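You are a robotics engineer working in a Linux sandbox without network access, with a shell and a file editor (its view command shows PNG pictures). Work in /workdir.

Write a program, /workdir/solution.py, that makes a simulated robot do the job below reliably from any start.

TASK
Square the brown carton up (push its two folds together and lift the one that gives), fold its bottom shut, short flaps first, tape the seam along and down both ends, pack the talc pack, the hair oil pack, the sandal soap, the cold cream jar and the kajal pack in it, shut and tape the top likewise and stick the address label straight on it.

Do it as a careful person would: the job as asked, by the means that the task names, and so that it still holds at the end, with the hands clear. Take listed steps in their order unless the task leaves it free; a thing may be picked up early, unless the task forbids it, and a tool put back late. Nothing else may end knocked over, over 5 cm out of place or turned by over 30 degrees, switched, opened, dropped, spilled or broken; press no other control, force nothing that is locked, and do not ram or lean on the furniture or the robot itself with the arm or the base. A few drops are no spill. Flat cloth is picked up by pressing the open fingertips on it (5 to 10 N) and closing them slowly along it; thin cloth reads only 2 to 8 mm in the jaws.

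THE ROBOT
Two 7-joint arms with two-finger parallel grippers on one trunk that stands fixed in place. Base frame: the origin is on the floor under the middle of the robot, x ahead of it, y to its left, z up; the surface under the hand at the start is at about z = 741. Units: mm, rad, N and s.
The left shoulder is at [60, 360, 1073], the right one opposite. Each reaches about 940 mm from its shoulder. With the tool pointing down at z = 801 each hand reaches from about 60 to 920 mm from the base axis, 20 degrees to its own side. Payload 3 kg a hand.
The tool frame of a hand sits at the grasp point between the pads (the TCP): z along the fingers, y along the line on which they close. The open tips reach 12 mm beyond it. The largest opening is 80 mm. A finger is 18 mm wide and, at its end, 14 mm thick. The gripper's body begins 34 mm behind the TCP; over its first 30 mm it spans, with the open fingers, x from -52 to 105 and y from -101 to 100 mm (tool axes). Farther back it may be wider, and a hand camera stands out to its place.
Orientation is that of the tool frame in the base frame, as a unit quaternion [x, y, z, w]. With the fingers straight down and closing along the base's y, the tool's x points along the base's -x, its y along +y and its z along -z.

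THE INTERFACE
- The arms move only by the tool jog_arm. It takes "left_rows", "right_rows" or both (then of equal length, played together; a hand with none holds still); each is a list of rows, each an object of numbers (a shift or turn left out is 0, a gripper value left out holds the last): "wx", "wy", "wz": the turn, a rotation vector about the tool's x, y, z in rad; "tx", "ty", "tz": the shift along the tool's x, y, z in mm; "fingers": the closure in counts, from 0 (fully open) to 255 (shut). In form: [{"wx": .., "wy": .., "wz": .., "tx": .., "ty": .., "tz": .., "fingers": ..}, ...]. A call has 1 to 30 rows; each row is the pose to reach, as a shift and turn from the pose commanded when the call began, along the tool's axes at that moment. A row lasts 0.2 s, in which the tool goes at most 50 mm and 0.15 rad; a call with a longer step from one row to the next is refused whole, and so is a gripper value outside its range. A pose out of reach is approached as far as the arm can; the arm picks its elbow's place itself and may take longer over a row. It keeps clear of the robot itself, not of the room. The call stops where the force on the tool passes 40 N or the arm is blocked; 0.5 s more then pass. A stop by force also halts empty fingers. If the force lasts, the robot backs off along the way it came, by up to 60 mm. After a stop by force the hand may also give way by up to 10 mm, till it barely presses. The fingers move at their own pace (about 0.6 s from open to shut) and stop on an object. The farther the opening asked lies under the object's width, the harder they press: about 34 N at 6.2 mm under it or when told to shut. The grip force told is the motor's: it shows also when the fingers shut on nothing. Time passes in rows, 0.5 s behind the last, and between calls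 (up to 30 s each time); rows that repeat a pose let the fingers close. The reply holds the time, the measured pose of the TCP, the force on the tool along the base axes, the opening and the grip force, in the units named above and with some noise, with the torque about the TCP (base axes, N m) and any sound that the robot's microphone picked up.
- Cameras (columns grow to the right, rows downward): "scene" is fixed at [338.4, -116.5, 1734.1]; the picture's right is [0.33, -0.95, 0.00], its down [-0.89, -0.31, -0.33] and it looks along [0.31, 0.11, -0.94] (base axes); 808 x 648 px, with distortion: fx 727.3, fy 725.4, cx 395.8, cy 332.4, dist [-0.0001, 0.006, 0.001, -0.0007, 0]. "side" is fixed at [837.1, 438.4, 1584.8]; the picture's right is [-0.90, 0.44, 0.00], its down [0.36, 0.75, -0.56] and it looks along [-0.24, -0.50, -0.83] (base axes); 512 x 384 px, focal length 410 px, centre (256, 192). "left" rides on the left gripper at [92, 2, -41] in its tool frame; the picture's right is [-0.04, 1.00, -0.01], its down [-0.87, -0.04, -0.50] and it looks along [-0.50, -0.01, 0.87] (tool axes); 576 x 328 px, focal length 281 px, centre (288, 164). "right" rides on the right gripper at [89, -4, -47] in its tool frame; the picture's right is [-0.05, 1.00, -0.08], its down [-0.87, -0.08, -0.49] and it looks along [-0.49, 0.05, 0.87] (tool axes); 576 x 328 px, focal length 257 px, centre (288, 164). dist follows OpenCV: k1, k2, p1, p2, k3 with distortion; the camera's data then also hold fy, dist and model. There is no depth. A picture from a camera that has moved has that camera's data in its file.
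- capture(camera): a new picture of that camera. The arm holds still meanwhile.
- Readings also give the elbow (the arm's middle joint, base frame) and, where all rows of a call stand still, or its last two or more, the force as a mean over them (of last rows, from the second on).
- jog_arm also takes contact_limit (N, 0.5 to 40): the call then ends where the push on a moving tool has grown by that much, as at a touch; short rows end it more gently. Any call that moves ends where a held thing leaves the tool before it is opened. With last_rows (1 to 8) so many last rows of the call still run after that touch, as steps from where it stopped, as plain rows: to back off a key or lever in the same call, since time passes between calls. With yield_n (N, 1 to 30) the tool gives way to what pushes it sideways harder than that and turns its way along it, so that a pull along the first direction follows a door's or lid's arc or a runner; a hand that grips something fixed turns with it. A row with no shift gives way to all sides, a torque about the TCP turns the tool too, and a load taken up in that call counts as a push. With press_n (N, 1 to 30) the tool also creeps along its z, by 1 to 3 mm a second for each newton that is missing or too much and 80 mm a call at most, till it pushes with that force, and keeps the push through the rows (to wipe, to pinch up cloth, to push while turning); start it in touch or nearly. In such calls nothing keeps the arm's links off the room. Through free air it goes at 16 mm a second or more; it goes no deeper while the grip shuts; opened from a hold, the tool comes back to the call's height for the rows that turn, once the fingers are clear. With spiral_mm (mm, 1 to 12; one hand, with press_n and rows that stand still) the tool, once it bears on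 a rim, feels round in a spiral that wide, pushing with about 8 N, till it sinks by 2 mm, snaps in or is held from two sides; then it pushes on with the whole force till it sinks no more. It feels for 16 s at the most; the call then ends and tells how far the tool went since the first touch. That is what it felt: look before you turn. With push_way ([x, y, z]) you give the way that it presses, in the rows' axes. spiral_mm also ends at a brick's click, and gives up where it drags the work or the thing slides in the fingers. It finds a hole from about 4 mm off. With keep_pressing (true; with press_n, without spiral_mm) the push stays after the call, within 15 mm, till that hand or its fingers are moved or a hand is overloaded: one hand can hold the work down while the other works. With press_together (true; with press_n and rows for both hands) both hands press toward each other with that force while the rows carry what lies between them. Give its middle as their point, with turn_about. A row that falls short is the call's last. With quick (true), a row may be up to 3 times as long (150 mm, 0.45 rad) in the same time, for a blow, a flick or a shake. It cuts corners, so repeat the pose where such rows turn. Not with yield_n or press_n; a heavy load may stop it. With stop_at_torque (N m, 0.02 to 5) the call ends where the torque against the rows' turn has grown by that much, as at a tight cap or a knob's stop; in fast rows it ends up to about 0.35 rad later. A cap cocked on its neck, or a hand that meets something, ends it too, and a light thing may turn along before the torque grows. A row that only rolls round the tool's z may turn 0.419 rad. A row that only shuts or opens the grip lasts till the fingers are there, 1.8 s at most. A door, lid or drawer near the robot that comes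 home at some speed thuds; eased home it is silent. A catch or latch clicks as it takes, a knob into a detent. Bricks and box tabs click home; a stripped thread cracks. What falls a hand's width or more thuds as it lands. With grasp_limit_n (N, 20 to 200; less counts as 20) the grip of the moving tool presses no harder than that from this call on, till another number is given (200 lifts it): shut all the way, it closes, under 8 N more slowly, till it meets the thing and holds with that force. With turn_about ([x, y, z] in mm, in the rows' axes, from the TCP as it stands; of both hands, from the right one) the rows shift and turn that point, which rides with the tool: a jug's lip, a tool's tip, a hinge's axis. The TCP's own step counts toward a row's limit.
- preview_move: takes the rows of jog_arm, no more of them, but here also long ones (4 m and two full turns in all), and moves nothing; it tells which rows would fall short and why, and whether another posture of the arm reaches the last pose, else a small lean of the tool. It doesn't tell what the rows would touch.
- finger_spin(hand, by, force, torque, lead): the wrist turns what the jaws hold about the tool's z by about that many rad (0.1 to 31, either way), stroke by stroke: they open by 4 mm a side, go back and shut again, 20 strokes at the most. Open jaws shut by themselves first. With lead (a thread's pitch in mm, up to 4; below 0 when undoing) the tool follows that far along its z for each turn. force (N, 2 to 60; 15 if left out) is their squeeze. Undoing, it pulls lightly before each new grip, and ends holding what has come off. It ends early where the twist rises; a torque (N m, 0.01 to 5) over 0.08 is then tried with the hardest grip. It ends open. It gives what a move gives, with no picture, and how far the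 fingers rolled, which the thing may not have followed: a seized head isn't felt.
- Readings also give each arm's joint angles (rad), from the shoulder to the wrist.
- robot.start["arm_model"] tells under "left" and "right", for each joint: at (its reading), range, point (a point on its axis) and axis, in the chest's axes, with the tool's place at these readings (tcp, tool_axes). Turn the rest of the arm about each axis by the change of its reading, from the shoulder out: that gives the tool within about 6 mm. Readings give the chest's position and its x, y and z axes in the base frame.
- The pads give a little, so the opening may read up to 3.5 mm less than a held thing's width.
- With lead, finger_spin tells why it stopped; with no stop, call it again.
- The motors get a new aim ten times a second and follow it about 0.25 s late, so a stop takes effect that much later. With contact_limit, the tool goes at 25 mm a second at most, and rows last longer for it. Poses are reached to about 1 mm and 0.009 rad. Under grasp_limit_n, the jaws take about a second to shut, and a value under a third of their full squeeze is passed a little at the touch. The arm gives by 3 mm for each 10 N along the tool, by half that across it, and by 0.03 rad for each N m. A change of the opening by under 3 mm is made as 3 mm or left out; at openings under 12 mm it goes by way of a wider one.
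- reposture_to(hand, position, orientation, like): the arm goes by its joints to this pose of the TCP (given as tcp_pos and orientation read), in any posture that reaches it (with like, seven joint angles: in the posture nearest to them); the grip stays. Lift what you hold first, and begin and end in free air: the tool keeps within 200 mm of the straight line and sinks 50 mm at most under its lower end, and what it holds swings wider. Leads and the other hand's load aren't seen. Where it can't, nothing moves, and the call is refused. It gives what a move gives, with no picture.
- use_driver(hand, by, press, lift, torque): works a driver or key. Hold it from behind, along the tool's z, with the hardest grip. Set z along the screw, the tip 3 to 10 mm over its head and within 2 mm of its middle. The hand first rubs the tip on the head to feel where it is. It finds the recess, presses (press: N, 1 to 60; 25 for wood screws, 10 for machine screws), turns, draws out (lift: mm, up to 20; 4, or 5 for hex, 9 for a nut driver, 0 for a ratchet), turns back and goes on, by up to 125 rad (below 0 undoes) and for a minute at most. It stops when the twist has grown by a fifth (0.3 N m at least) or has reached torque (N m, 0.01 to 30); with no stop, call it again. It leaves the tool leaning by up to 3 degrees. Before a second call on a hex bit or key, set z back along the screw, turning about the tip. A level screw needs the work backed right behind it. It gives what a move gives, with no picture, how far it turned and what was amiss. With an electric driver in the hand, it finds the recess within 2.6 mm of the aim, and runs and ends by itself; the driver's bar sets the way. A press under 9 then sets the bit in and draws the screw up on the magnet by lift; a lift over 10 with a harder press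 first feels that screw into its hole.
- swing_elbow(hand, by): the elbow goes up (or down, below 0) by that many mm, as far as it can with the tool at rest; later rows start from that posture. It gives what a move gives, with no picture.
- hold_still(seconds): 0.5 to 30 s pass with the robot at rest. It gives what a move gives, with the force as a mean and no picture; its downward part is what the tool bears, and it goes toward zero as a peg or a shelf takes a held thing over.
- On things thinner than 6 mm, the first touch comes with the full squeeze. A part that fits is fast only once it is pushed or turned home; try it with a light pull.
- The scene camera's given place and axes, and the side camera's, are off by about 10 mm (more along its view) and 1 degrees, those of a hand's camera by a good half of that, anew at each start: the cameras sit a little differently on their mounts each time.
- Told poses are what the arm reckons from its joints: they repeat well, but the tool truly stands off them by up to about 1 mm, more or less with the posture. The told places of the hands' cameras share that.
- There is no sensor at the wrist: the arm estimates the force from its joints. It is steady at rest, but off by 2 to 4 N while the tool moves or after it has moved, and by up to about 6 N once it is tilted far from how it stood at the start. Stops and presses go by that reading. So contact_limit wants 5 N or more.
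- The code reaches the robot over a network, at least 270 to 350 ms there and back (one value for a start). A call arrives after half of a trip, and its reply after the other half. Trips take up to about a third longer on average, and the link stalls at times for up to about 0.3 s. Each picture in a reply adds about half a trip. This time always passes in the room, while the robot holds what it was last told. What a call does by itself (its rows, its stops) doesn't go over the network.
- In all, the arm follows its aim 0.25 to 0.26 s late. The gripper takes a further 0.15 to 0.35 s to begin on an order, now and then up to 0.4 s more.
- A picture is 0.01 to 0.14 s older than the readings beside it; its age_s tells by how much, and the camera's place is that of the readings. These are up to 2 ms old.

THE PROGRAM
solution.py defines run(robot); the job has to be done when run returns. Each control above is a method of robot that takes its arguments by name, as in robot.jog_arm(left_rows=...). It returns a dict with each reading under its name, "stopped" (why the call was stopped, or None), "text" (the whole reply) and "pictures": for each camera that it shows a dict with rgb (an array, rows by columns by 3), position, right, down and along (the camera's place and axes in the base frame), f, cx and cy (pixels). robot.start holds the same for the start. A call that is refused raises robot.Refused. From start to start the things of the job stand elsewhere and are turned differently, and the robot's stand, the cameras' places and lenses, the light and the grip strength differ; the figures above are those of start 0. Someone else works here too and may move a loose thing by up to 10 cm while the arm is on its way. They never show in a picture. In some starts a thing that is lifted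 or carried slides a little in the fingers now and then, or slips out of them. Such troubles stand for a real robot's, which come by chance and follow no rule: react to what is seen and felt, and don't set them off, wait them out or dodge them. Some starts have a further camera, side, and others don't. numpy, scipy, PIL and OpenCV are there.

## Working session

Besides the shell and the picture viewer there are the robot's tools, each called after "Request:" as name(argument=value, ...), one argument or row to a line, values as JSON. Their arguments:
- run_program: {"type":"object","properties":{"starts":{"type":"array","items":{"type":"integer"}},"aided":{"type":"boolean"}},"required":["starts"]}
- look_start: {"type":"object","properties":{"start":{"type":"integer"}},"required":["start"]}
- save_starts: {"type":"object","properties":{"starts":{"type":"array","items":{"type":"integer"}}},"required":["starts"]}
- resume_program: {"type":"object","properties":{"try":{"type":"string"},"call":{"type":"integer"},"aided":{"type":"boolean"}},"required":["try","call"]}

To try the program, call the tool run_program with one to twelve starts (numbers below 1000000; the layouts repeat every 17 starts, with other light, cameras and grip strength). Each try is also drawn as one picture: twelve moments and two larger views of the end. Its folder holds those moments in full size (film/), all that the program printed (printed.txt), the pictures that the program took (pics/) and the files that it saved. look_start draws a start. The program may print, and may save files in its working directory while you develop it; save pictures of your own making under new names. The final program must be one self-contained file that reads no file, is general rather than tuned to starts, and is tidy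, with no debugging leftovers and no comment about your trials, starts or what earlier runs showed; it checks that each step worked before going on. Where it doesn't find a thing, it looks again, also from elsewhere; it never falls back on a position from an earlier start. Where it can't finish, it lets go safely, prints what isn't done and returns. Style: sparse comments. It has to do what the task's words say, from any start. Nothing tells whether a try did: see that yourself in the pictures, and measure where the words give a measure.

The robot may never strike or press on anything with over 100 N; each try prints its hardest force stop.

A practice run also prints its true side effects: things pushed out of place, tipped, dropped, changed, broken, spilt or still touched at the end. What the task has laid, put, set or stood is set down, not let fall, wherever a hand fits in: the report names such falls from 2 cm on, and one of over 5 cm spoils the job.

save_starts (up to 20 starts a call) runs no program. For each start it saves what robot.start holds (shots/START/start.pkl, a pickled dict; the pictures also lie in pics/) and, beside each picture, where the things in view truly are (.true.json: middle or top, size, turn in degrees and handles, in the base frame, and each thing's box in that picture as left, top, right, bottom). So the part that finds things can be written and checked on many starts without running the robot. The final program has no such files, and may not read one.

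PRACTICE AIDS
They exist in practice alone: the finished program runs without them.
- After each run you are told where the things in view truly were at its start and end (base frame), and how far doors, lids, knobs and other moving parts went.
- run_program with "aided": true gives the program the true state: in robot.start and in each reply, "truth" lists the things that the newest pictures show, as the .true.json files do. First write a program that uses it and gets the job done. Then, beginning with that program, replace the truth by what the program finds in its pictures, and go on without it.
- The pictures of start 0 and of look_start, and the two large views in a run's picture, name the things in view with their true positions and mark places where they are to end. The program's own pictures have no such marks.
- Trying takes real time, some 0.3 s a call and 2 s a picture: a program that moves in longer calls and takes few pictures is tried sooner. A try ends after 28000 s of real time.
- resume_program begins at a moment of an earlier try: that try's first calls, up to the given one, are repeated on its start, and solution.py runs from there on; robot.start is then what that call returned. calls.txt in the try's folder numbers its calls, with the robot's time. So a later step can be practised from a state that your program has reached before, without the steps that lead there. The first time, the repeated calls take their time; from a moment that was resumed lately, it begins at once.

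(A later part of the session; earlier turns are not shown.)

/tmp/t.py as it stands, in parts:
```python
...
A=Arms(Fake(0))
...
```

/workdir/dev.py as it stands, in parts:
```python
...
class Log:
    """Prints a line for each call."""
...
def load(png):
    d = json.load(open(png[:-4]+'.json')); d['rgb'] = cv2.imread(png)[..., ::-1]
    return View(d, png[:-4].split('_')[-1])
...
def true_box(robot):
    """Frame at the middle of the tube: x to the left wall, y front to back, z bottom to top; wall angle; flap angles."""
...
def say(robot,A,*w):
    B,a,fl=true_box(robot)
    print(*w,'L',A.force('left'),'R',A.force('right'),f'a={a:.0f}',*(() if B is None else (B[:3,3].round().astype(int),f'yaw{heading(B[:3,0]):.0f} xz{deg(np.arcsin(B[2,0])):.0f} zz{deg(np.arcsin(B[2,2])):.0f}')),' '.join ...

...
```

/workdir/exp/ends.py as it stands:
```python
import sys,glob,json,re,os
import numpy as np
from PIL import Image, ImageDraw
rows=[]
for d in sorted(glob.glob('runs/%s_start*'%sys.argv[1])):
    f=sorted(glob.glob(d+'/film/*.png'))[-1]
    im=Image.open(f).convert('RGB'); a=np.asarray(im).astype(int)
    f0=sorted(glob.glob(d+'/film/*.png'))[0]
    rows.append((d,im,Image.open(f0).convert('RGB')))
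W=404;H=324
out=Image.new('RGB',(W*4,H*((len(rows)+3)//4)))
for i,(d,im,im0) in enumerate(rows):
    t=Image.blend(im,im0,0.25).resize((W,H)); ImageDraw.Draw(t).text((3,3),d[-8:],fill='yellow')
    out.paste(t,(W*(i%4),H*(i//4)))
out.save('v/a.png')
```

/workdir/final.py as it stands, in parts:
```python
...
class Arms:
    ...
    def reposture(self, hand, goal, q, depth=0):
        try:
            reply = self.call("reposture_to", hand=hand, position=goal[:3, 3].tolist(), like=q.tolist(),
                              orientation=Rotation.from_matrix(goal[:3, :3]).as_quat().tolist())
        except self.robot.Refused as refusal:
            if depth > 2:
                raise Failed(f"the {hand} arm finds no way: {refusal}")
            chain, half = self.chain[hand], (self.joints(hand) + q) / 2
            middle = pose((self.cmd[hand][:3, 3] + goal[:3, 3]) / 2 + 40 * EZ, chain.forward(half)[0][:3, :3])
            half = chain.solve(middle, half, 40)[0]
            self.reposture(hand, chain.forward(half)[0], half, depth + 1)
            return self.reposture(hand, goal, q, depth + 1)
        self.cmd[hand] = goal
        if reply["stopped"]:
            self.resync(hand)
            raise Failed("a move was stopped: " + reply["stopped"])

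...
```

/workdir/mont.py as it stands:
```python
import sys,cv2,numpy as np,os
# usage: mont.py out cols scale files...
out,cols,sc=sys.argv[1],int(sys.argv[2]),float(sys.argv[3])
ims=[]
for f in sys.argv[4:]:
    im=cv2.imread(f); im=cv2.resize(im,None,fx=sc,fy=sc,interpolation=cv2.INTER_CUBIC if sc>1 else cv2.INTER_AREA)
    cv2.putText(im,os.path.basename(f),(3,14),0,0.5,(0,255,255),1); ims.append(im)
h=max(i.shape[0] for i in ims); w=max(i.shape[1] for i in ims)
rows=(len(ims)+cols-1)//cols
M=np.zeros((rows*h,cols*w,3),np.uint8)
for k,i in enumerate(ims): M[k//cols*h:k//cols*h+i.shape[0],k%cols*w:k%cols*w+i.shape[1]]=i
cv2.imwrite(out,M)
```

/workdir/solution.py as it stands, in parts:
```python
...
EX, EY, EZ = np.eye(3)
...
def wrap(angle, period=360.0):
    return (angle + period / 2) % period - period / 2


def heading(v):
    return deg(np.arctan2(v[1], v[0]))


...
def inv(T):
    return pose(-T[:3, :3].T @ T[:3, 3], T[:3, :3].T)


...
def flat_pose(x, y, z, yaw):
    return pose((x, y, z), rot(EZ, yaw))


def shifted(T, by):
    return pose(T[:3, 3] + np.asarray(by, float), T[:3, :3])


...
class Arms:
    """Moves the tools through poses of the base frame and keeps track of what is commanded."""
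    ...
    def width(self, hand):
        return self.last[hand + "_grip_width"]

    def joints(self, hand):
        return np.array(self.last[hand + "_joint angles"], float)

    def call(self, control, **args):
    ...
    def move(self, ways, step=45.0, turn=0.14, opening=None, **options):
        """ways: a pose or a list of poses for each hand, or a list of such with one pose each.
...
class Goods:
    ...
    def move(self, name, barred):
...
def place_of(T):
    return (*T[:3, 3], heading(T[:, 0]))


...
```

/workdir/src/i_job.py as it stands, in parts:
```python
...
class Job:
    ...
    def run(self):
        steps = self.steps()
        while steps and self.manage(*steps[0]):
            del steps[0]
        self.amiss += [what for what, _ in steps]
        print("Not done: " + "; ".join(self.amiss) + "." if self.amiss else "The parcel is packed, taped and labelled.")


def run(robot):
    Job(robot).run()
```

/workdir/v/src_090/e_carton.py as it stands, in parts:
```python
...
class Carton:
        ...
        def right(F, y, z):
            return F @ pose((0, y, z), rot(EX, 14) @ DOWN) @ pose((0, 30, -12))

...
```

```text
truly, at the end (base frame, mm): brown carton middle [656.0, -163.0, 783.0], turned -8.0 degrees; talc pack middle [716.0, -246.0, 754.0], turned 80.0 degrees; brown carton inside top [645.0, -239.0, 741.0], turned -8.0 degrees; hair oil pack middle [578.0, -217.0, 757.0], turned -100.0 degrees; sandal soap middle [640.0, -230.0, 749.0], turned 81.0 degrees; cold cream jar middle [638.0, -226.0, 780.0], turned -26.0 degrees; kajal pack middle [702.0, -243.0, 778.0], turned 79.0 degrees; address label middle [651.0, -207.0, 833.0], turned -98.0 degrees; brown carton back top flap middle [639.0, -277.0, 831.0], turned to 90.2 degrees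 (shut 90.0, open 0.0); brown carton left top flap middle [572.0, -229.0, 827.0], turned to 89.9 degrees (shut 90.0, open 0.0); brown carton back wall middle [634.0, -315.0, 783.0], turned to 90.1 degrees (shut 90.0, open 0.0); brown carton left wall middle [534.0, -223.0, 783.0], turned to 89.9 degrees (shut 90.0, open 0.0)
truly, parts that move: brown carton back bottom flap turns from 90 (shut) to 0 (open) degrees: 0 at the start, 0 to 90.3 on the way, 90 at the end; brown carton right bottom flap turns from 90 (shut) to 0 (open) degrees: -0 at the start, -0 to 102.2 on the way, 89.7 at the end; brown carton front bottom flap turns from 90 (shut) to 0 (open) degrees: 0 at the start, 0 to 90.3 on the way, 90 at the end; brown carton left bottom flap turns from 90 (shut) to 0 (open) degrees: 0 at the start, 0 to 100.9 on the way, 89.7 at the end; brown carton back wall turns from 90 (shut) to 0 (open) degrees: 178 at the start, 48 to 178 on the way, 90.1 at the end; brown carton right wall turns from 90 (shut) to 0 (open) degrees: 2 at the start, 2 to 132 on the way, 89.9 at the end; brown carton left wall turns from 90 (shut) to 0 (open) degrees: 2 at the start, 2 to 100 on the way, 89.9 at the end; brown carton back top flap turns from 90 (shut) to 0 (open) degrees: 0 at the start, -44 to 90.3 on the way, 90.2 at the end
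Trying to pack the talc pack: what the right hand held has slipped out.
The parcel is packed, taped and labelled.

start 541: the program ran to its end; ended at 1856 s after 837 calls; force stops 0; side effects: none; picture: runs/122_start541/film.png
truly, at the start (base frame, mm): brown carton middle [717.0, -241.0, 734.0], turned -99.0 degrees; talc pack middle [871.0, -22.0, 749.0], turned 4.0 degrees; brown carton inside top [675.0, -234.0, 811.0], turned -99.0 degrees; hair oil pack middle [681.0, -21.0, 752.0], turned 75.0 degrees; sandal soap middle [763.0, -19.0, 747.0], turned -100.0 degrees; cold cream jar middle [623.0, 105.0, 750.0], turned -47.0 degrees; kajal pack middle [699.0, 149.0, 743.0], turned 87.0 degrees; address label middle [790.0, 111.0, 808.0], turned -88.0 degrees; brown carton back bottom flap middle [608.0, -374.0, 743.0], turned to 0.0 degrees (shut 90.0, open 0.0); brown carton front bottom flap middle [632.0, -227.0, 734.0], turned to 0.0 degrees (shut 90.0, open 0.0); label feeder middle [816.0, 112.0, 770.0], turned -88.0 degrees; brown carton back wall middle [693.0, -388.0, 743.0], turned to 178.0 degrees (shut 90.0, open 0.0); brown carton left bottom flap middle [641.0, -193.0, 741.0], turned to 0.0 degrees (shut 90.0, open 0.0); brown carton right wall middle [687.0, -423.0, 737.0], turned to 2.0 degrees (shut 90.0, open 0.0); brown carton left wall middle [723.0, -206.0, 741.0], turned to 2.0 degrees (shut 90.0, open 0.0); brown carton back top flap middle [778.0, -402.0, 743.0], turned to 0.0 degrees (shut 90.0, open 0.0)
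truly, at the end (base frame, mm): brown carton middle [656.0, -163.0, 782.0], turned -9.0 degrees; talc pack middle [718.0, -249.0, 756.0], turned 78.0 degrees; brown carton inside top [644.0, -239.0, 740.0], turned -9.0 degrees; hair oil pack middle [575.0, -220.0, 759.0], turned 78.0 degrees; sandal soap middle [639.0, -229.0, 750.0], turned 80.0 degrees; cold cream jar middle [638.0, -227.0, 782.0], turned 31.0 degrees; kajal pack middle [703.0, -246.0, 782.0], turned 78.0 degrees; address label middle [650.0, -209.0, 832.0], turned -99.0 degrees; brown carton back top flap middle [638.0, -277.0, 830.0], turned to 90.2 degrees (shut 90.0, open 0.0); brown carton left top flap middle [571.0, -227.0, 827.0], turned to 89.9 degrees (shut 90.0, open 0.0); brown carton back wall middle [632.0, -315.0, 782.0], turned to 90.2 degrees (shut 90.0, open 0.0); brown carton left wall middle [534.0, -221.0, 782.0], turned to 89.8 degrees (shut 90.0, open 0.0)
truly, parts that move: brown carton back bottom flap turns from 90 (shut) to 0 (open) degrees: 0 at the start, 0 to 90.3 on the way, 90 at the end; brown carton front bottom flap turns from 90 (shut) to 0 (open) degrees: 0 at the start, 0 to 90.3 on the way, 90 at the end; brown carton back wall turns from 90 (shut) to 0 (open) degrees: 178 at the start, 48 to 178 on the way, 90.2 at the end; brown carton left bottom flap turns from 90 (shut) to 0 (open) degrees: 0 at the start, 0 to 101.8 on the way, 89.7 at the end; brown carton right wall turns from 90 (shut) to 0 (open) degrees: 2 at the start, 2 to 132 on the way, 89.8 at the end; brown carton left wall turns from 90 (shut) to 0 (open) degrees: 2 at the start, 2 to 132 on the way, 89.8 at the end; brown carton back top flap turns from 90 (shut) to 0 (open) degrees: 0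 at the start, -44.5 to 90.3 on the way, 90.2 at the end; brown carton left top flap turns from 90 (shut) to 0 (open) degrees: 0 at the start, -34.3 to 102.4 on the way, 89.9 at the end
The parcel is packed, taped and labelled.

start 542: the program ran to its end; ended at 1554 s after 697 calls; force stops 0; side effects: none; picture: runs/122_start542/film.png
truly, at the start (base frame, mm): brown carton middle [790.0, -258.0, 749.0], turned -116.0 degrees; talc pack middle [838.0, -14.0, 762.0], turned -93.0 degrees; brown carton inside top [752.0, -240.0, 826.0], turned -116.0 degrees; hair oil pack middle [698.0, -21.0, 765.0], turned 0.0 degrees; sandal soap middle [735.0, 184.0, 760.0], turned 83.0 degrees; cold cream jar middle [642.0, 89.0, 765.0], turned 98.0 degrees; kajal pack middle [659.0, -151.0, 757.0], turned 79.0 degrees; address label middle [865.0, 118.0, 822.0], turned -98.0 degrees; brown carton back bottom flap middle [647.0, -356.0, 758.0], turned to 0.0 degrees (shut 90.0, open 0.0); label feeder middle [890.0, 114.0, 785.0], turned -98.0 degrees; brown carton front bottom flap middle [713.0, -221.0, 749.0], turned to 0.0 degrees (shut 90.0, open 0.0); brown carton back wall middle [725.0, -393.0, 758.0], turned to 178.0 degrees (shut 90.0, open 0.0); brown carton left bottom flap middle [731.0, -191.0, 755.0], turned to 0.0 degrees (shut 90.0, open 0.0)
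truly, at the end (base frame, mm): brown carton middle [655.0, -164.0, 797.0], turned -9.0 degrees; talc pack middle [712.0, -252.0, 769.0], turned 79.0 degrees; brown carton inside top [643.0, -239.0, 755.0], turned -9.0 degrees; hair oil pack middle [575.0, -217.0, 772.0], turned 79.0 degrees; sandal soap middle [638.0, -231.0, 764.0], turned -100.0 degrees; cold cream jar middle [637.0, -228.0, 795.0], turned 176.0 degrees; kajal pack middle [702.0, -247.0, 793.0], turned 79.0 degrees; address label middle [650.0, -207.0, 847.0], turned -99.0 degrees; brown carton back top flap middle [638.0, -278.0, 845.0], turned to 90.2 degrees (shut 90.0, open 0.0); brown carton left top flap middle [571.0, -227.0, 841.0], turned to 89.9 degrees (shut 90.0, open 0.0); brown carton back wall middle [631.0, -315.0, 797.0], turned to 90.5 degrees (shut 90.0, open 0.0); brown carton left wall middle [533.0, -222.0, 797.0], turned to 89.5 degrees (shut 90.0, open 0.0)
truly, parts that move: brown carton back bottom flap turns from 90 (shut) to 0 (open) degrees: 0 at the start, 0 to 90.3 on the way, 90 at the end; brown carton front bottom flap turns from 90 (shut) to 0 (open) degrees: 0 at the start, 0 to 90.3 on the way, 90 at the end; brown carton back wall turns from 90 (shut) to 0 (open) degrees: 178 at the start, 48 to 178 on the way, 90.5 at the end; brown carton left bottom flap turns from 90 (shut) to 0 (open) degrees: 0 at the start, 0 to 100.8 on the way, 89.7 at the end; brown carton left wall turns from 90 (shut) to 0 (open) degrees: 2 at the start, 2 to 132 on the way, 89.5 at the end; brown carton left top flap turns from 90 (shut) to 0 (open) degrees: 0 at the start, -33.9 to 101.5 on the way, 89.9 at the end; brown carton front top flap turns from 90 (shut) to 0 (open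) degrees: 0 at the start, -35 to 90.3 on the way, 90.2 at the end; brown carton back top flap turns from 90 (shut) to 0 (open) degrees: 0 at the start, -43.2 to 90.3 on the way, 90.2 at the end
The parcel is packed, taped and labelled.

start 543: the program ran to its end; ended at 1453 s after 648 calls; force stops 0; side effects: none; picture: runs/122_start543/film.png
truly, at the start (base frame, mm): brown carton middle [713.0, -111.0, 741.0], turned -94.0 degrees; talc pack middle [845.0, 101.0, 754.0], turned 51.0 degrees; brown carton inside top [671.0, -108.0, 818.0], turned -94.0 degrees; hair oil pack middle [723.0, 94.0, 757.0], turned -94.0 degrees; sandal soap middle [644.0, 115.0, 752.0], turned -86.0 degrees; cold cream jar middle [572.0, 238.0, 757.0], turned 158.0 degrees; kajal pack middle [550.0, 136.0, 749.0], turned -165.0 degrees; address label middle [755.0, 240.0, 815.0], turned -73.0 degrees; brown carton back bottom flap middle [616.0, -254.0, 750.0], turned to 0.0 degrees (shut 90.0, open 0.0); brown carton back wall middle [702.0, -261.0, 750.0], turned to 178.0 degrees (shut 90.0, open 0.0); label feeder middle [780.0, 247.0, 777.0], turned -73.0 degrees; brown carton front bottom flap middle [627.0, -105.0, 741.0], turned to 0.0 degrees (shut 90.0, open 0.0); brown carton right bottom flap middle [617.0, -289.0, 744.0], turned to -0.0 degrees (shut 90.0, open 0.0); brown carton left bottom flap middle [634.0, -70.0, 748.0], turned to 0.0 degrees (shut 90.0, open 0.0); brown carton right wall middle [699.0, -296.0, 744.0], turned to 2.0 degrees (shut 90.0, open 0.0); brown carton left wall middle [716.0, -76.0, 748.0], turned to 2.0 degrees (shut 90.0, open 0.0)
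truly, at the end (base frame, mm): brown carton middle [654.0, -163.0, 789.0], turned -9.0 degrees; talc pack middle [715.0, -248.0, 761.0], turned 80.0 degrees; brown carton inside top [642.0, -239.0, 747.0], turned -9.0 degrees; hair oil pack middle [576.0, -217.0, 764.0], turned -99.0 degrees; sandal soap middle [641.0, -230.0, 756.0], turned -99.0 degrees; cold cream jar middle [637.0, -226.0, 787.0], turned -166.0 degrees; kajal pack middle [702.0, -244.0, 785.0], turned -101.0 degrees; address label middle [649.0, -208.0, 839.0], turned -98.0 degrees; brown carton back top flap middle [639.0, -277.0, 837.0], turned to 90.2 degrees (shut 90.0, open 0.0); brown carton left top flap middle [571.0, -227.0, 834.0], turned to 89.9 degrees (shut 90.0, open 0.0); brown carton back wall middle [633.0, -315.0, 789.0], turned to 91.1 degrees (shut 90.0, open 0.0); brown carton left wall middle [533.0, -222.0, 789.0], turned to 88.9 degrees (shut 90.0, open 0.0); red tape gun middle [731.0, -473.0, 768.0], turned -37.0 degrees
truly, parts that move: brown carton back bottom flap turns from 90 (shut) to 0 (open) degrees: 0 at the start, 0 to 90.3 on the way, 90 at the end; brown carton back wall turns from 90 (shut) to 0 (open) degrees: 178 at the start, 47.8 to 178 on the way, 91.1 at the end; brown carton front bottom flap turns from 90 (shut) to 0 (open) degrees: 0 at the start, 0 to 90.3 on the way, 90 at the end; brown carton right bottom flap turns from 90 (shut) to 0 (open) degrees: -0 at the start, -0 to 103.1 on the way, 89.7 at the end; brown carton left bottom flap turns from 90 (shut) to 0 (open) degrees: 0 at the start, 0 to 99.4 on the way, 89.7 at the end; brown carton right wall turns from 90 (shut) to 0 (open) degrees: 2 at the start, 2 to 132.2 on the way, 88.9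 at the end; brown carton left wall turns from 90 (shut) to 0 (open) degrees: 2 at the start, 2 to 132.2 on the way, 88.9 at the end; brown carton left top flap turns from 90 (shut) to 0 (open) degrees: 0 at the start, -33.7 to 101.2 on the way, 89.9 at the end
The parcel is packed, taped and labelled.

start 544: the program ran to its end; ended at 1558 s after 675 calls; force stops 0; side effects: none; picture: runs/122_start544/film.png
truly, at the start (base frame, mm): brown carton middle [653.0, -157.0, 743.0], turned -77.0 degrees; talc pack middle [709.0, 51.0, 756.0], turned -160.0 degrees; brown carton inside top [612.0, -167.0, 820.0], turned -77.0 degrees; hair oil pack middle [850.0, 19.0, 759.0], turned 152.0 degrees; sandal soap middle [587.0, 30.0, 754.0], turned -2.0 degrees; cold cream jar middle [589.0, 223.0, 757.0], turned 78.0 degrees; kajal pack middle [625.0, 121.0, 751.0], turned 98.0 degrees; address label middle [821.0, 178.0, 816.0], turned -95.0 degrees; label feeder middle [847.0, 176.0, 779.0], turned -95.0 degrees; brown carton back bottom flap middle [603.0, -323.0, 752.0], turned to 0.0 degrees (shut 90.0, open 0.0); brown carton front bottom flap middle [569.0, -177.0, 743.0], turned to 0.0 degrees (shut 90.0, open 0.0); brown carton left bottom flap middle [565.0, -142.0, 750.0], turned to 0.0 degrees (shut 90.0, open 0.0); brown carton back wall middle [687.0, -303.0, 752.0], turned to 178.0 degrees (shut 90.0, open 0.0); brown carton left wall middle [645.0, -123.0, 750.0], turned to 2.0 degrees (shut 90.0, open 0.0); brown carton left top flap middle [725.0, -104.0, 750.0], turned to 0.0 degrees (shut 90.0, open 0.0)
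truly, at the end (base frame, mm): brown carton middle [657.0, -165.0, 791.0], turned -9.0 degrees; talc pack middle [717.0, -248.0, 763.0], turned -101.0 degrees; brown carton inside top [645.0, -240.0, 749.0], turned -9.0 degrees; hair oil pack middle [578.0, -215.0, 766.0], turned -101.0 degrees; sandal soap middle [643.0, -229.0, 758.0], turned 80.0 degrees; cold cream jar middle [642.0, -223.0, 787.0], turned 116.0 degrees; kajal pack middle [705.0, -245.0, 787.0], turned 79.0 degrees; address label middle [650.0, -208.0, 841.0], turned -99.0 degrees; brown carton back top flap middle [641.0, -279.0, 839.0], turned to 90.2 degrees (shut 90.0, open 0.0); brown carton left top flap middle [573.0, -228.0, 836.0], turned to 89.9 degrees (shut 90.0, open 0.0); brown carton back wall middle [635.0, -317.0, 791.0], turned to 90.9 degrees (shut 90.0, open 0.0); brown carton left wall middle [535.0, -223.0, 791.0], turned to 89.1 degrees (shut 90.0, open 0.0)
truly, parts that move: brown carton back bottom flap turns from 90 (shut) to 0 (open) degrees: 0 at the start, 0 to 90.3 on the way, 90 at the end; brown carton front bottom flap turns from 90 (shut) to 0 (open) degrees: 0 at the start, 0 to 90.3 on the way, 90 at the end; brown carton left bottom flap turns from 90 (shut) to 0 (open) degrees: 0 at the start, 0 to 102.4 on the way, 89.7 at the end; brown carton back wall turns from 90 (shut) to 0 (open) degrees: 178 at the start, 48.3 to 178 on the way, 90.9 at the end; brown carton left wall turns from 90 (shut) to 0 (open) degrees: 2 at the start, 2 to 131.7 on the way, 89.1 at the end; brown carton left top flap turns from 90 (shut) to 0 (open) degrees: 0 at the start, -34.6 to 102.5 on the way, 89.9 at the end; brown carton front top flap turns from 90 (shut) to 0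 (open) degrees: 0 at the start, -35.2 to 90.3 on the way, 90.2 at the end; brown carton back top flap turns from 90 (shut) to 0 (open) degrees: 0 at the start, -44.7 to 90.3 on the way, 90.2 at the end
Trying to pack the cold cream jar: the right hand has missed its hold.
The parcel is packed, taped and labelled.

start 545: the program ran to its end; ended at 1643 s after 726 calls; force stops 0; side effects: none; picture: runs/122_start545/film.png
truly, at the start (base frame, mm): brown carton middle [730.0, -171.0, 732.0], turned -84.0 degrees; talc pack middle [906.0, -96.0, 745.0], turned -91.0 degrees; brown carton inside top [688.0, -176.0, 809.0], turned -84.0 degrees; hair oil pack middle [843.0, 7.0, 748.0], turned 5.0 degrees; sandal soap middle [692.0, -9.0, 744.0], turned -82.0 degrees; cold cream jar middle [642.0, 178.0, 748.0], turned 56.0 degrees; kajal pack middle [582.0, 21.0, 740.0], turned -159.0 degrees; address label middle [830.0, 134.0, 805.0], turned -91.0 degrees; label feeder middle [856.0, 133.0, 768.0], turned -91.0 degrees; brown carton back bottom flap middle [661.0, -329.0, 741.0], turned to 0.0 degrees (shut 90.0, open 0.0); brown carton front bottom flap middle [644.0, -180.0, 732.0], turned to 0.0 degrees (shut 90.0, open 0.0); brown carton left bottom flap middle [644.0, -145.0, 739.0], turned to 0.0 degrees (shut 90.0, open 0.0); brown carton right bottom flap middle [668.0, -364.0, 735.0], turned to -0.0 degrees (shut 90.0, open 0.0); brown carton back wall middle [747.0, -320.0, 741.0], turned to 178.0 degrees (shut 90.0, open 0.0); brown carton left wall middle [726.0, -136.0, 739.0], turned to 2.0 degrees (shut 90.0, open 0.0); brown carton right wall middle [750.0, -355.0, 735.0], turned to 2.0 degrees (shut 90.0, open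 0.0)
truly, at the end (base frame, mm): brown carton middle [655.0, -163.0, 780.0], turned -9.0 degrees; talc pack middle [692.0, -244.0, 752.0], turned -101.0 degrees; brown carton inside top [644.0, -239.0, 738.0], turned -9.0 degrees; hair oil pack middle [597.0, -220.0, 755.0], turned 80.0 degrees; sandal soap middle [653.0, -234.0, 758.0], turned 79.0 degrees; cold cream jar middle [622.0, -219.0, 796.0], turned 101.0 degrees; kajal pack middle [700.0, -245.0, 777.0], turned -100.0 degrees; address label middle [650.0, -208.0, 830.0], turned -98.0 degrees; brown carton back top flap middle [638.0, -277.0, 828.0], turned to 90.2 degrees (shut 90.0, open 0.0); brown carton left top flap middle [571.0, -228.0, 825.0], turned to 89.9 degrees (shut 90.0, open 0.0); brown carton back wall middle [633.0, -315.0, 780.0], turned to 90.2 degrees (shut 90.0, open 0.0); brown carton left wall middle [533.0, -222.0, 780.0], turned to 89.8 degrees (shut 90.0, open 0.0); red tape gun middle [734.0, -584.0, 759.0], turned 65.0 degrees
truly, parts that move: brown carton back bottom flap turns from 90 (shut) to 0 (open) degrees: 0 at the start, -1.4 to 90.3 on the way, 90 at the end; brown carton front bottom flap turns from 90 (shut) to 0 (open) degrees: 0 at the start, -1.1 to 90.3 on the way, 90 at the end; brown carton left bottom flap turns from 90 (shut) to 0 (open) degrees: 0 at the start, 0 to 100.9 on the way, 89.7 at the end; brown carton right bottom flap turns from 90 (shut) to 0 (open) degrees: -0 at the start, -0 to 101.8 on the way, 89.7 at the end; brown carton back wall turns from 90 (shut) to 0 (open) degrees: 178 at the start, 48.1 to 178 on the way, 90.2 at the end; brown carton left wall turns from 90 (shut) to 0 (open) degrees: 2 at the start, 2 to 100.7 on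 the way, 89.8 at the end; brown carton right wall turns from 90 (shut) to 0 (open) degrees: 2 at the start, 2 to 131.9 on the way, 89.8 at the end; brown carton left top flap turns from 90 (shut) to 0 (open) degrees: 0 at the start, -33.8 to 98.8 on the way, 89.9 at the end
The parcel is packed, taped and labelled.
```

```bash
cd /workdir && python3 exp/ends.py 122; ls runs/122_start537/pics/*.png | sed 's/.*\///; s/.png//' | tr '\n' ' '
```

```text
000_left 000_right 000_scene 000_side 005_left 008_left 012_left 014_left 017_left 022_right 024_right 028_right 032_right 034_right 037_right 041_right 056_right 059_right 068_right 077_right 082_left 100_right 118_left 135_left 141_left 149_right 163_right 171_right 195_left 198_right 214_left 217_right 247_left 250_right 261_left 264_right 267_right 352_left 355_right 368_left 371_right 390_left 393_right 405_left 409_right 419_left 422_right 433_left 436_right 440_right 448_right 458_right 467_right 485_right 493_right 502_right 511_right 520_right 528_right 537_right 548_right 557_left 562_right 592_left 595_right 606_left 609_right 611_right 691_left 694_right 706_left 709_right 712_left 720_right 733_right 752_right 765_right 
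```

View /workdir/v/a.png

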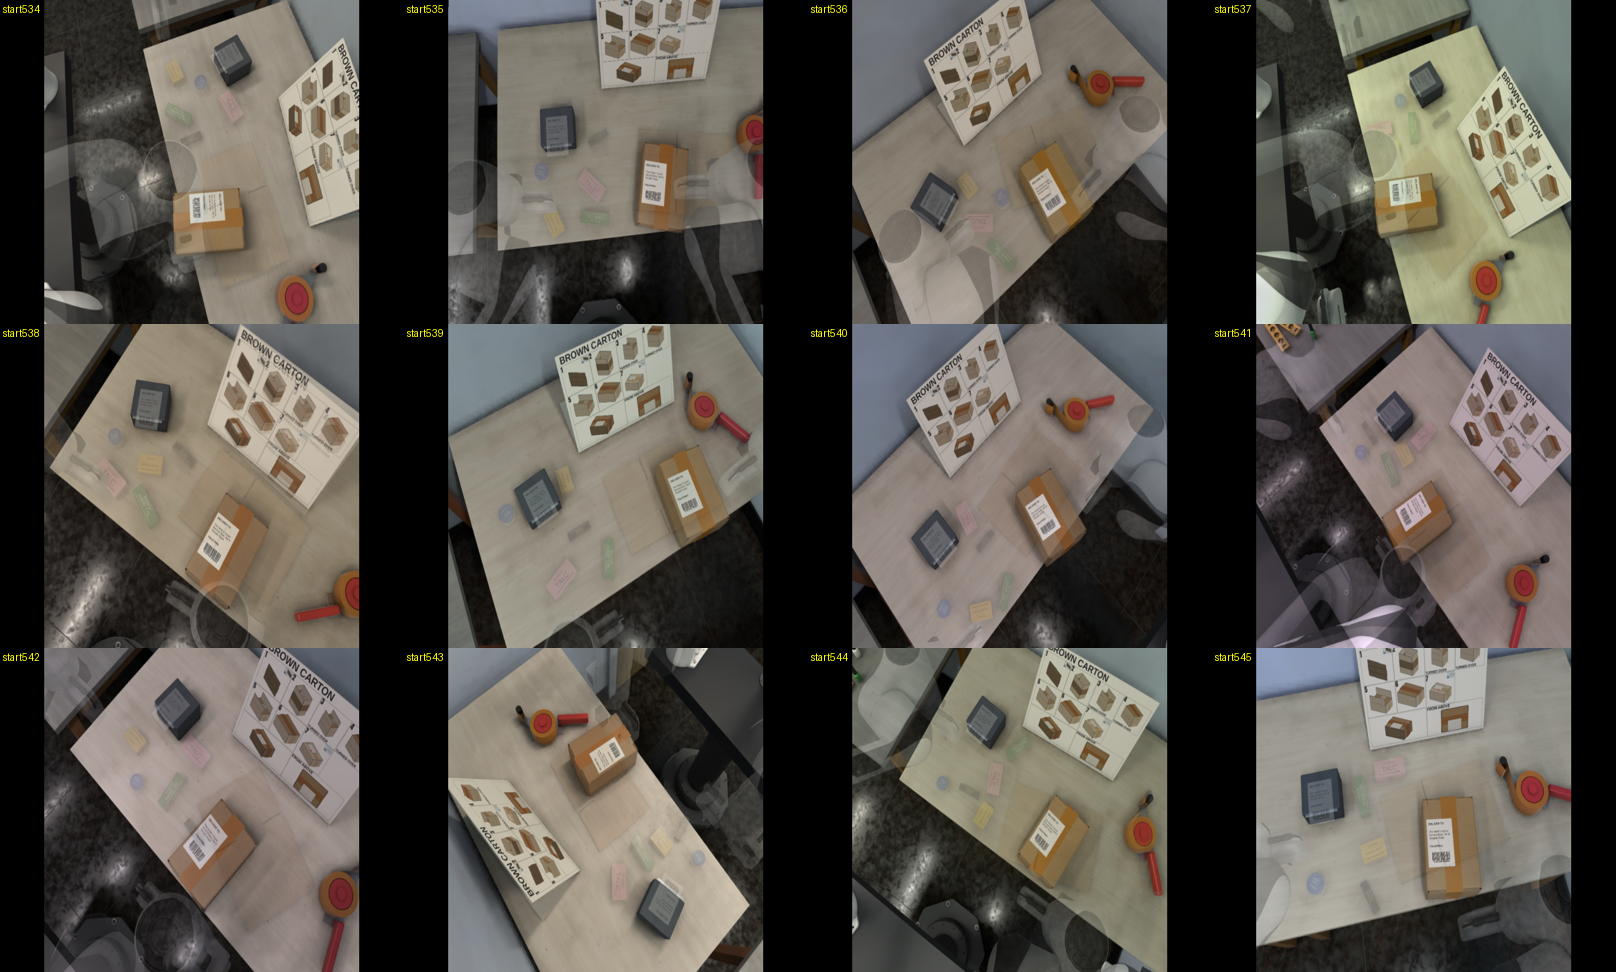

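```bash
cd /workdir && python3 - <<'EOF'
import glob,json,numpy as np,subprocess
fs=[]
for s in (537,545,544):
    l=[]
    for f in sorted(glob.glob(f'runs/122_start{s}/pics/*right.json')):
        d=json.load(open(f)); p=d['position']
        if abs(p[0]-740)<40 and abs(p[1]+265)<50 and d['along'][0]<-.2 and p[2]>1000 and int(f.split('/')[-1][:3])>300: l.append(f[:-4]+'png')
    print(l); fs+=l[-4:]
subprocess.run(['python3','mont.py','v/b.png','4','0.7']+fs)
EOF
awk '{print $1,$2,$4}' runs/122_start537/calls.txt | sed -n '400,450p' | tr '\n' ';' | sed 's/jog_arm/j/g; s/reposture_to/REPO/g; s/capture/CAP/g'
```

```text
['runs/122_start537/pics/467_right.png', 'runs/122_start537/pics/493_right.png', 'runs/122_start537/pics/511_right.png']
['runs/122_start545/pics/485_right.png']
[]
400 896.1 j;401 897.5 j;402 899.1 j;403 901.8 j;404 903.0 j;405 906.2 j;406 907.8 j;407 908.1 CAP;408 909.6 j;409 912.2 j;410 914.0 j;411 915.6 j;412 919.1 j;413 923.4 REPO;414 924.4 j;415 926.1 j;416 926.4 CAP;417 928.3 j;418 932.5 j;419 933.9 j;420 935.5 j;421 938.2 j;422 939.4 j;423 940.9 j;424 943.3 j;425 946.3 j;426 949.7 j;427 951.1 j;428 953.2 j;429 954.5 j;430 959.4 REPO;431 960.7 j;432 962.3 j;433 962.6 CAP;434 964.3 j;435 966.9 j;436 969.3 j;437 970.9 j;438 974.2 j;439 978.9 j;440 980.7 j;441 980.9 CAP;442 982.9 j;443 986.8 j;444 988.2 j;445 989.8 j;446 992.3 j;447 993.6 j;448 996.3 j;449 997.9 j;450 998.2 CAP;
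```

View /workdir/v/b.png

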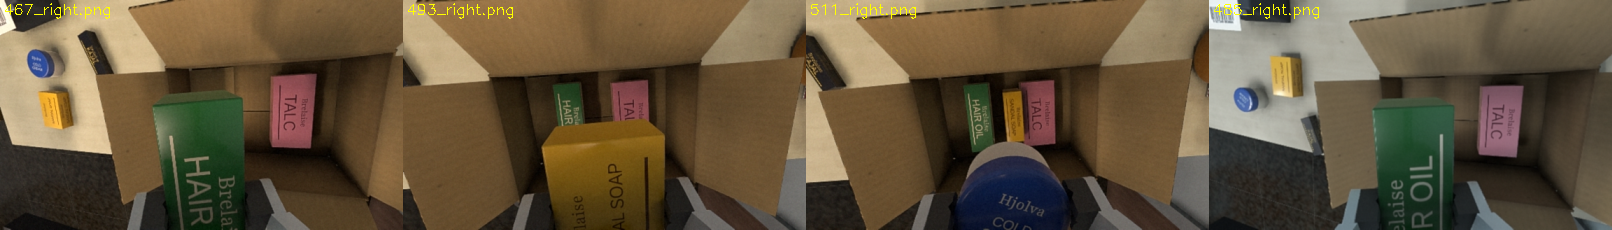

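```bash
cd /workdir && cat > exp/w537.py <<'EOF'
import sys; sys.path.insert(0,'/workdir')
from dev import *
def run(robot):
    robot=Log(robot); A=Arms(robot); T=A.cmd['right']; A.call('capture',camera='right'); A.call('capture',camera='scene')
    B,a,fl=true_box(robot); K=flat_pose(*B[:2,3],B[2,3]-50,8+wrap(heading(B[:,0])-98,180)); print(place_of(K),a,fl); print('tcp in K',(inv(K)@T)[:3,3],heading((inv(K)@T)[:,1])-90,A.width('right'),A.joints('right'))
    low=shifted(T,-90*EZ)
    A.move({'right':low},step=5,contact_limit=12); print(A.last['text']); A.call('capture',camera='right'); A.call('capture',camera='scene'); print((inv(K)@A.cmd['right'])[:3,3]); say(robot,A)
    A.move({'right':low},step=5,contact_limit=12); print((inv(K)@A.cmd['right'])[:3,3]); say(robot,A)
EOF
cp exp/w537.py solution.py; grep -n -A3 -B12 '^426 ' runs/122_start537/calls.txt | tr '\n' ';'
```

```text
414-414 924.4 s jog_arm;415-415 926.1 s jog_arm;416-416 926.4 s capture;417-417 928.3 s jog_arm;418-418 932.5 s jog_arm;419-419 933.9 s jog_arm;420-420 935.5 s jog_arm;421-421 938.2 s jog_arm;422-422 939.4 s jog_arm;423-423 940.9 s jog_arm;424-424 943.3 s jog_arm;425-425 946.3 s jog_arm;426:426 949.7 s jog_arm;427-427 951.1 s jog_arm;428-428 953.2 s jog_arm;429-429 954.5 s jog_arm;
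```

Request:
resume_program(
  try="122_start537",
  call=423,
  aided=true,
)

```text
start 537: the program ran to its end; ended at 948 s after 6 calls; force stops 0; side effects: none; picture: runs/123_start537/film.png
truly, at the start (base frame, mm): brown carton middle [721.0, -199.0, 744.0], turned -64.0 degrees; talc pack middle [601.0, 55.0, 757.0], turned 178.0 degrees; brown carton inside top [683.0, -218.0, 820.0], turned -64.0 degrees; hair oil pack middle [744.0, 24.0, 760.0], turned -99.0 degrees; sandal soap middle [639.0, -43.0, 755.0], turned -102.0 degrees; cold cream jar middle [717.0, 139.0, 759.0], turned -98.0 degrees; kajal pack middle [878.0, 26.0, 752.0], turned -158.0 degrees; address label middle [817.0, 159.0, 817.0], turned -75.0 degrees; brown carton left bottom flap middle [631.0, -203.0, 750.0], turned to 0.0 degrees (shut 90.0, open 0.0); brown carton front bottom flap middle [643.0, -237.0, 744.0], turned to 0.0 degrees (shut 90.0, open 0.0); brown carton back bottom flap middle [707.0, -372.0, 753.0], turned to 0.0 degrees (shut 90.0, open 0.0); brown carton left wall middle [706.0, -168.0, 750.0], turned to 2.0 degrees (shut 90.0, open 0.0); brown carton back wall middle [785.0, -335.0, 753.0], turned to 178.0 degrees (shut 90.0, open 0.0); brown carton left top flap middle [780.0, -132.0, 750.0], turned to 0.0 degrees (shut 90.0, open 0.0); brown carton front top flap middle [799.0, -162.0, 744.0], turned to 0.0 degrees (shut 90.0, open 0.0); label feeder middle [842.0, 166.0, 779.0], turned -75.0 degrees
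truly, at the end (base frame, mm): brown carton middle [737.0, -271.0, 792.0], turned -84.0 degrees; talc pack middle [671.0, -326.0, 764.0], turned -173.0 degrees; brown carton inside top [661.0, -280.0, 750.0], turned -84.0 degrees; hair oil pack middle [663.0, -236.0, 767.0], turned -173.0 degrees; sandal soap middle [621.0, 139.0, 755.0], turned 0.0 degrees; cold cream jar middle [717.0, 139.0, 759.0], turned -98.0 degrees; kajal pack middle [737.0, 21.0, 752.0], turned -155.0 degrees; address label middle [817.0, 159.0, 817.0], turned -75.0 degrees; brown carton back top flap middle [563.0, -293.0, 871.0], turned to -35.0 degrees (shut 90.0, open 0.0); brown carton front top flap middle [759.0, -269.0, 871.0], turned to -34.7 degrees (shut 90.0, open 0.0); brown carton left top flap middle [646.0, -148.0, 868.0], turned to -34.2 degrees (shut 90.0, open 0.0); brown carton right top flap middle [677.0, -413.0, 868.0], turned to -33.5 degrees (shut 90.0, open 0.0); brown carton back wall middle [585.0, -290.0, 792.0], turned to 90.9 degrees (shut 90.0, open 0.0); brown carton left wall middle [649.0, -170.0, 792.0], turned to 89.1 degrees (shut 90.0, open 0.0); brown carton right wall middle [674.0, -392.0, 792.0], turned to 89.1 degrees (shut 90.0, open 0.0); brown carton back bottom flap middle [623.0, -286.0, 744.0], turned to 90.1 degrees (shut 90.0, open 0.0)
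truly, parts that move: brown carton left bottom flap turns from 90 (shut) to 0 (open) degrees: 0 at the start, 0 to 100.9 on the way, 89.8 at the end; brown carton front bottom flap turns from 90 (shut) to 0 (open) degrees: 0 at the start, 0 to 90.3 on the way, 90.1 at the end; brown carton back bottom flap turns from 90 (shut) to 0 (open) degrees: 0 at the start, 0 to 90.3 on the way, 90.1 at the end; brown carton left wall turns from 90 (shut) to 0 (open) degrees: 2 at the start, 2 to 132.2 on the way, 89.1 at the end; brown carton back wall turns from 90 (shut) to 0 (open) degrees: 178 at the start, 47.8 to 178 on the way, 90.9 at the end; brown carton left top flap turns from 90 (shut) to 0 (open) degrees: 0 at the start, -34.2 to 0 on the way, -34.2 at the end; brown carton front top flap turns from 90 (shut) to 0 (open) degrees: 0 at the start, -34.8 to 4.9 on the way, -34.7 at the end; brown carton back top flap turns from 90 (shut) to 0 (open) degrees: 0 at the start, -35.1 to 5.6 on the way, -35 at the end
  [1] None capture right  
  [2] None capture scene  
(np.float64(661.3107337497886), np.float64(-280.6967604015376), np.float64(742.03585936296), np.float64(6.377728297668625)) 89.1 {'ft': -35, 'bt': -35, 'bb': 90, 'lt': -34, 'rt': -34}
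tcp in K [-24.1   3.  315.4] -179.6322018602399 15.3 [-1.7  0.1  1.8  2.3 -0.2  0.5 -3. ]
  [3] 946.2 jog_arm  R [ 637.3 -280.7  967.7] F[ 0.2 -0.7  1.3] w0.7  
time_s: 946.2
left_tcp_pos: [429.8, 519.8, 1078.2]
left_orientation: [0.002, 1.0, 0.001, 0.002]
left_force: [-0.3, -0.8, 2.8]
left_ft_torque: [0.16, -0.1, 0.02]
left_grip_width: 79.9
left_grip_force: 0.1
left_joint angles: [0.201, -0.531, -0.555, 2.503, -0.302, 1.117, -0.159]
left_elbow: [-29.0, 423.0, 1381.0]
right_tcp_pos: [637.3, -280.7, 967.7]
right_orientation: [0.98, 0.057, 0.191, -0.01]
right_force: [0.2, -0.7, 1.3]
right_ft_torque: [-0.13, 0.15, -0.09]
right_grip_width: 0.7
right_grip_force: 0.0
right_joint angles: [-1.955, -0.25, 2.129, 2.323, 0.524, 0.337, -3.496]
right_elbow: [170.0, -275.0, 1369.1]
right joints allow a turn about the tool's z of: [5.934, -0.349]
chest position: [-0.1, -0.1, 1073.1]
chest axes: [[1.0, 0.0, 0.0001], [0.0, 1.0, 0.0], [-0.0001, 0.0, 1.0]]
  [4] None capture right  
  [5] None capture scene  
[-24.1   3.  225.4]
L [-0.3 -0.8  2.8] R [ 0.2 -0.7  1.3] a=89 [ 661 -281  792] yaw96 xz0 zz90 bb90 bt-35 ft-35 lt-34 rt-34
  [6] 948.0 jog_arm  R [ 637.3 -280.5  967.7] F[ 0.2 -0.7  1.1] w0.7  
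[-24.1   3.  225.4]
L [-0.3 -0.8  3. ] R [ 0.2 -0.7  1.1] a=89 [ 661 -281  792] yaw96 xz0 zz90 bb90 bt-35 ft-35 lt-34 rt-34
```

```bash
cd /workdir && cat > exp/w537.py <<'EOF'
import sys; sys.path.insert(0,'/workdir')
from dev import *
def run(robot):
    robot=Log(robot); A=Arms(robot); T=A.cmd['right']; A.call('capture',camera='scene')
    B,a,fl=true_box(robot); K=flat_pose(*B[:2,3],B[2,3]-50,8+wrap(heading(B[:,0])-98,180)); print('tcp in K',(inv(K)@T)[:3,3],A.joints('right'))
    low=shifted(T,-90*EZ)
    for _ in range(2):
        A.move({'right':low},step=5,contact_limit=12); print(A.last['right_ft_torque'],A.joints('right')); A.call('capture',camera='right'); A.call('capture',camera='scene'); print((inv(K)@A.cmd['right'])[:3,3]); say(robot,A)
EOF
cp exp/w537.py solution.py; cat src/d_shapes.py
```

```text
# ---------------------------------------------------------------- shapes

def cuboid(xs, ys, zs):
    return np.array(list(product(*[v if np.ndim(v) else (-v, v) for v in (xs, ys, zs)])), float)


def drum(x, y, radius, zs):
    return np.array([(x + radius * cos(a), y + radius * sin(a), z) for a in range(0, 360, 15) for z in zs])


def lattice(xs, ys, zs, pitch=13.0):
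    axes = [np.linspace(a, b, int(np.ceil(abs(b - a) / pitch)) + 1) for a, b in (xs, ys, zs)]
    return np.stack(np.meshgrid(*axes), -1).reshape(-1, 3)


HAND = np.vstack([lattice((-18, 18), (-101, 101), (-34, -100), 19), lattice((80, 105), (-14, 14), (-41, -80), 28),
                  lattice((-52, -30), (-21, 21), (-40, -82), 22), lattice((-45, 45), (-88, 45), (-105, -260), 45)])
FINGER = np.array([(x, y, z) for x in (-9, 0, 9) for y, z in ((0, 12), (14, 12), (18, -2), (22, -16), (26, -30))], float)
WRIST = lattice((-55, 55), (-55, 55), (-60, 0), 37)


def finger(side, opening):
    return (FINGER + opening / 2 * EY) * (1, side, 1)


def outline(chain, T, opening, sides=(1, -1)):
    """Points on a hand and its wrist."""
    return np.vstack([apply(T, np.vstack([HAND] + [finger(s, opening) for s in sides])), chain.wrist(T) + WRIST])


class Block:
    """Something on the table: a frame under its middle, x along its length, and its size."""

    def __init__(self, T, size):
        self.T, self.size = T, np.array(size, float)

    def distance(self, points):
        p = np.abs(apply(inv(self.T), points)) - self.size * (0.5, 0.5, 1)
        return np.linalg.norm(np.maximum(p, 0), axis=-1) + np.minimum(p.max(-1), 0)

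    def grown(self, by):
        return Block(self.T, self.size + (2 * by, 2 * by, 0))

    def footprint(self):
        x, y = self.size[:2] / 2
        return apply(self.T, lattice((-x, x), (-y, y), (0, 0)))


def clearance(points, blocks):
    return min((b.distance(points).min() for b in blocks), default=np.inf)
```

Request:
resume_program(
  try="122_start537",
  call=424,
  aided=true,
)

```text
start 537: the program ran to its end; ended at 950 s after 7 calls; force stops 0; side effects: none; picture: runs/124_start537/film.png
truly, at the start (base frame, mm): brown carton middle [721.0, -199.0, 744.0], turned -64.0 degrees; talc pack middle [601.0, 55.0, 757.0], turned 178.0 degrees; brown carton inside top [683.0, -218.0, 820.0], turned -64.0 degrees; hair oil pack middle [744.0, 24.0, 760.0], turned -99.0 degrees; sandal soap middle [639.0, -43.0, 755.0], turned -102.0 degrees; cold cream jar middle [717.0, 139.0, 759.0], turned -98.0 degrees; kajal pack middle [878.0, 26.0, 752.0], turned -158.0 degrees; address label middle [817.0, 159.0, 817.0], turned -75.0 degrees; brown carton left bottom flap middle [631.0, -203.0, 750.0], turned to 0.0 degrees (shut 90.0, open 0.0); brown carton front bottom flap middle [643.0, -237.0, 744.0], turned to 0.0 degrees (shut 90.0, open 0.0); brown carton back bottom flap middle [707.0, -372.0, 753.0], turned to 0.0 degrees (shut 90.0, open 0.0); brown carton left wall middle [706.0, -168.0, 750.0], turned to 2.0 degrees (shut 90.0, open 0.0); brown carton back wall middle [785.0, -335.0, 753.0], turned to 178.0 degrees (shut 90.0, open 0.0); brown carton left top flap middle [780.0, -132.0, 750.0], turned to 0.0 degrees (shut 90.0, open 0.0); brown carton front top flap middle [799.0, -162.0, 744.0], turned to 0.0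 degrees (shut 90.0, open 0.0); label feeder middle [842.0, 166.0, 779.0], turned -75.0 degrees
truly, at the end (base frame, mm): brown carton middle [737.0, -271.0, 792.0], turned -84.0 degrees; talc pack middle [671.0, -326.0, 764.0], turned -173.0 degrees; brown carton inside top [661.0, -280.0, 750.0], turned -84.0 degrees; hair oil pack middle [663.0, -236.0, 767.0], turned -173.0 degrees; sandal soap middle [621.0, 139.0, 755.0], turned 0.0 degrees; cold cream jar middle [717.0, 139.0, 759.0], turned -98.0 degrees; kajal pack middle [737.0, 21.0, 752.0], turned -155.0 degrees; address label middle [817.0, 159.0, 817.0], turned -75.0 degrees; brown carton front bottom flap middle [700.0, -275.0, 744.0], turned to 90.1 degrees (shut 90.0, open 0.0); brown carton back bottom flap middle [623.0, -286.0, 744.0], turned to 90.1 degrees (shut 90.0, open 0.0); brown carton back wall middle [585.0, -290.0, 792.0], turned to 90.9 degrees (shut 90.0, open 0.0); brown carton left bottom flap middle [653.0, -207.0, 747.0], turned to 89.8 degrees (shut 90.0, open 0.0); brown carton front top flap middle [759.0, -269.0, 871.0], turned to -34.7 degrees (shut 90.0, open 0.0); brown carton right bottom flap middle [669.0, -354.0, 747.0], turned to 89.8 degrees (shut 90.0, open 0.0); brown carton left wall middle [649.0, -170.0, 792.0], turned to 89.1 degrees (shut 90.0, open 0.0); brown carton back top flap middle [563.0, -293.0, 871.0], turned to -35.0 degrees (shut 90.0, open 0.0)
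truly, parts that move: brown carton left bottom flap turns from 90 (shut) to 0 (open) degrees: 0 at the start, 0 to 89.8 on the way, 89.8 at the end; brown carton front bottom flap turns from 90 (shut) to 0 (open) degrees: 0 at the start, 0 to 90.1 on the way, 90.1 at the end; brown carton back bottom flap turns from 90 (shut) to 0 (open) degrees: 0 at the start, 0 to 90.1 on the way, 90.1 at the end; brown carton left wall turns from 90 (shut) to 0 (open) degrees: 2 at the start, 2 to 89.1 on the way, 89.1 at the end; brown carton back wall turns from 90 (shut) to 0 (open) degrees: 178 at the start, 90.9 to 178 on the way, 90.9 at the end; brown carton left top flap turns from 90 (shut) to 0 (open) degrees: 0 at the start, -34.2 to 0 on the way, -34.2 at the end; brown carton front top flap turns from 90 (shut) to 0 (open) degrees: 0 at the start, -34.7 to 0 on the way, -34.7 at the end; brown carton back top flap turns from 90 (shut) to 0 (open) degrees: -35 at the start, -35 to -35 on the way, -35 at the end
  [1] None capture scene  
tcp in K [  8.3   4.3 137.3] [-2.5 -0.4  2.7  2.2  0.7  0.2 -3.6]
  [2] 946.7 jog_arm  R [ 670.3 -274.8  831.4] F[-0.4 -1.2  0.7] w0.7  right hand out of reach, approached as far as the arm can: row 11 (row 11: joint 3, 7 at its end (1 is at the shoulder); short by 7.0 mm and 0.017 rad)
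[0.01, 0.15, 0.11] [-2.6 -0.5  2.8  2.2  0.7  0.1 -3.6]
  [3] None capture right  
  [4] None capture scene  
[ 9.7  4.8 89.4]
L [-1.3 -0.6  3.6] R [-0.4 -1.2  0.7] a=89 [ 661 -281  792] yaw96 xz0 zz90 bb90 bt-35 fb90 ft-35 lb90 rb90
  [5] 949.2 jog_arm  R [ 670.2 -274.   819.1] F[ 0.1 -1.   1.1] w0.7  right hand out of reach, approached as far as the arm can: row 4 (row 4: joint 3, 7 at its end (1 is at the shoulder); short by 7.0 mm and 0.017 rad)
[-0.08, 0.29, -0.02] [-2.6 -0.6  2.9  2.1  0.7  0.1 -3.6]
  [6] None capture right  
  [7] None capture scene  
[ 9.6  5.7 77.1]
L [-1.4 -0.4  3.8] R [ 0.1 -1.   1.1] a=89 [ 661 -281  792] yaw96 xz0 zz90 bb90 bt-35 fb90 ft-35 lb90 rb90
```

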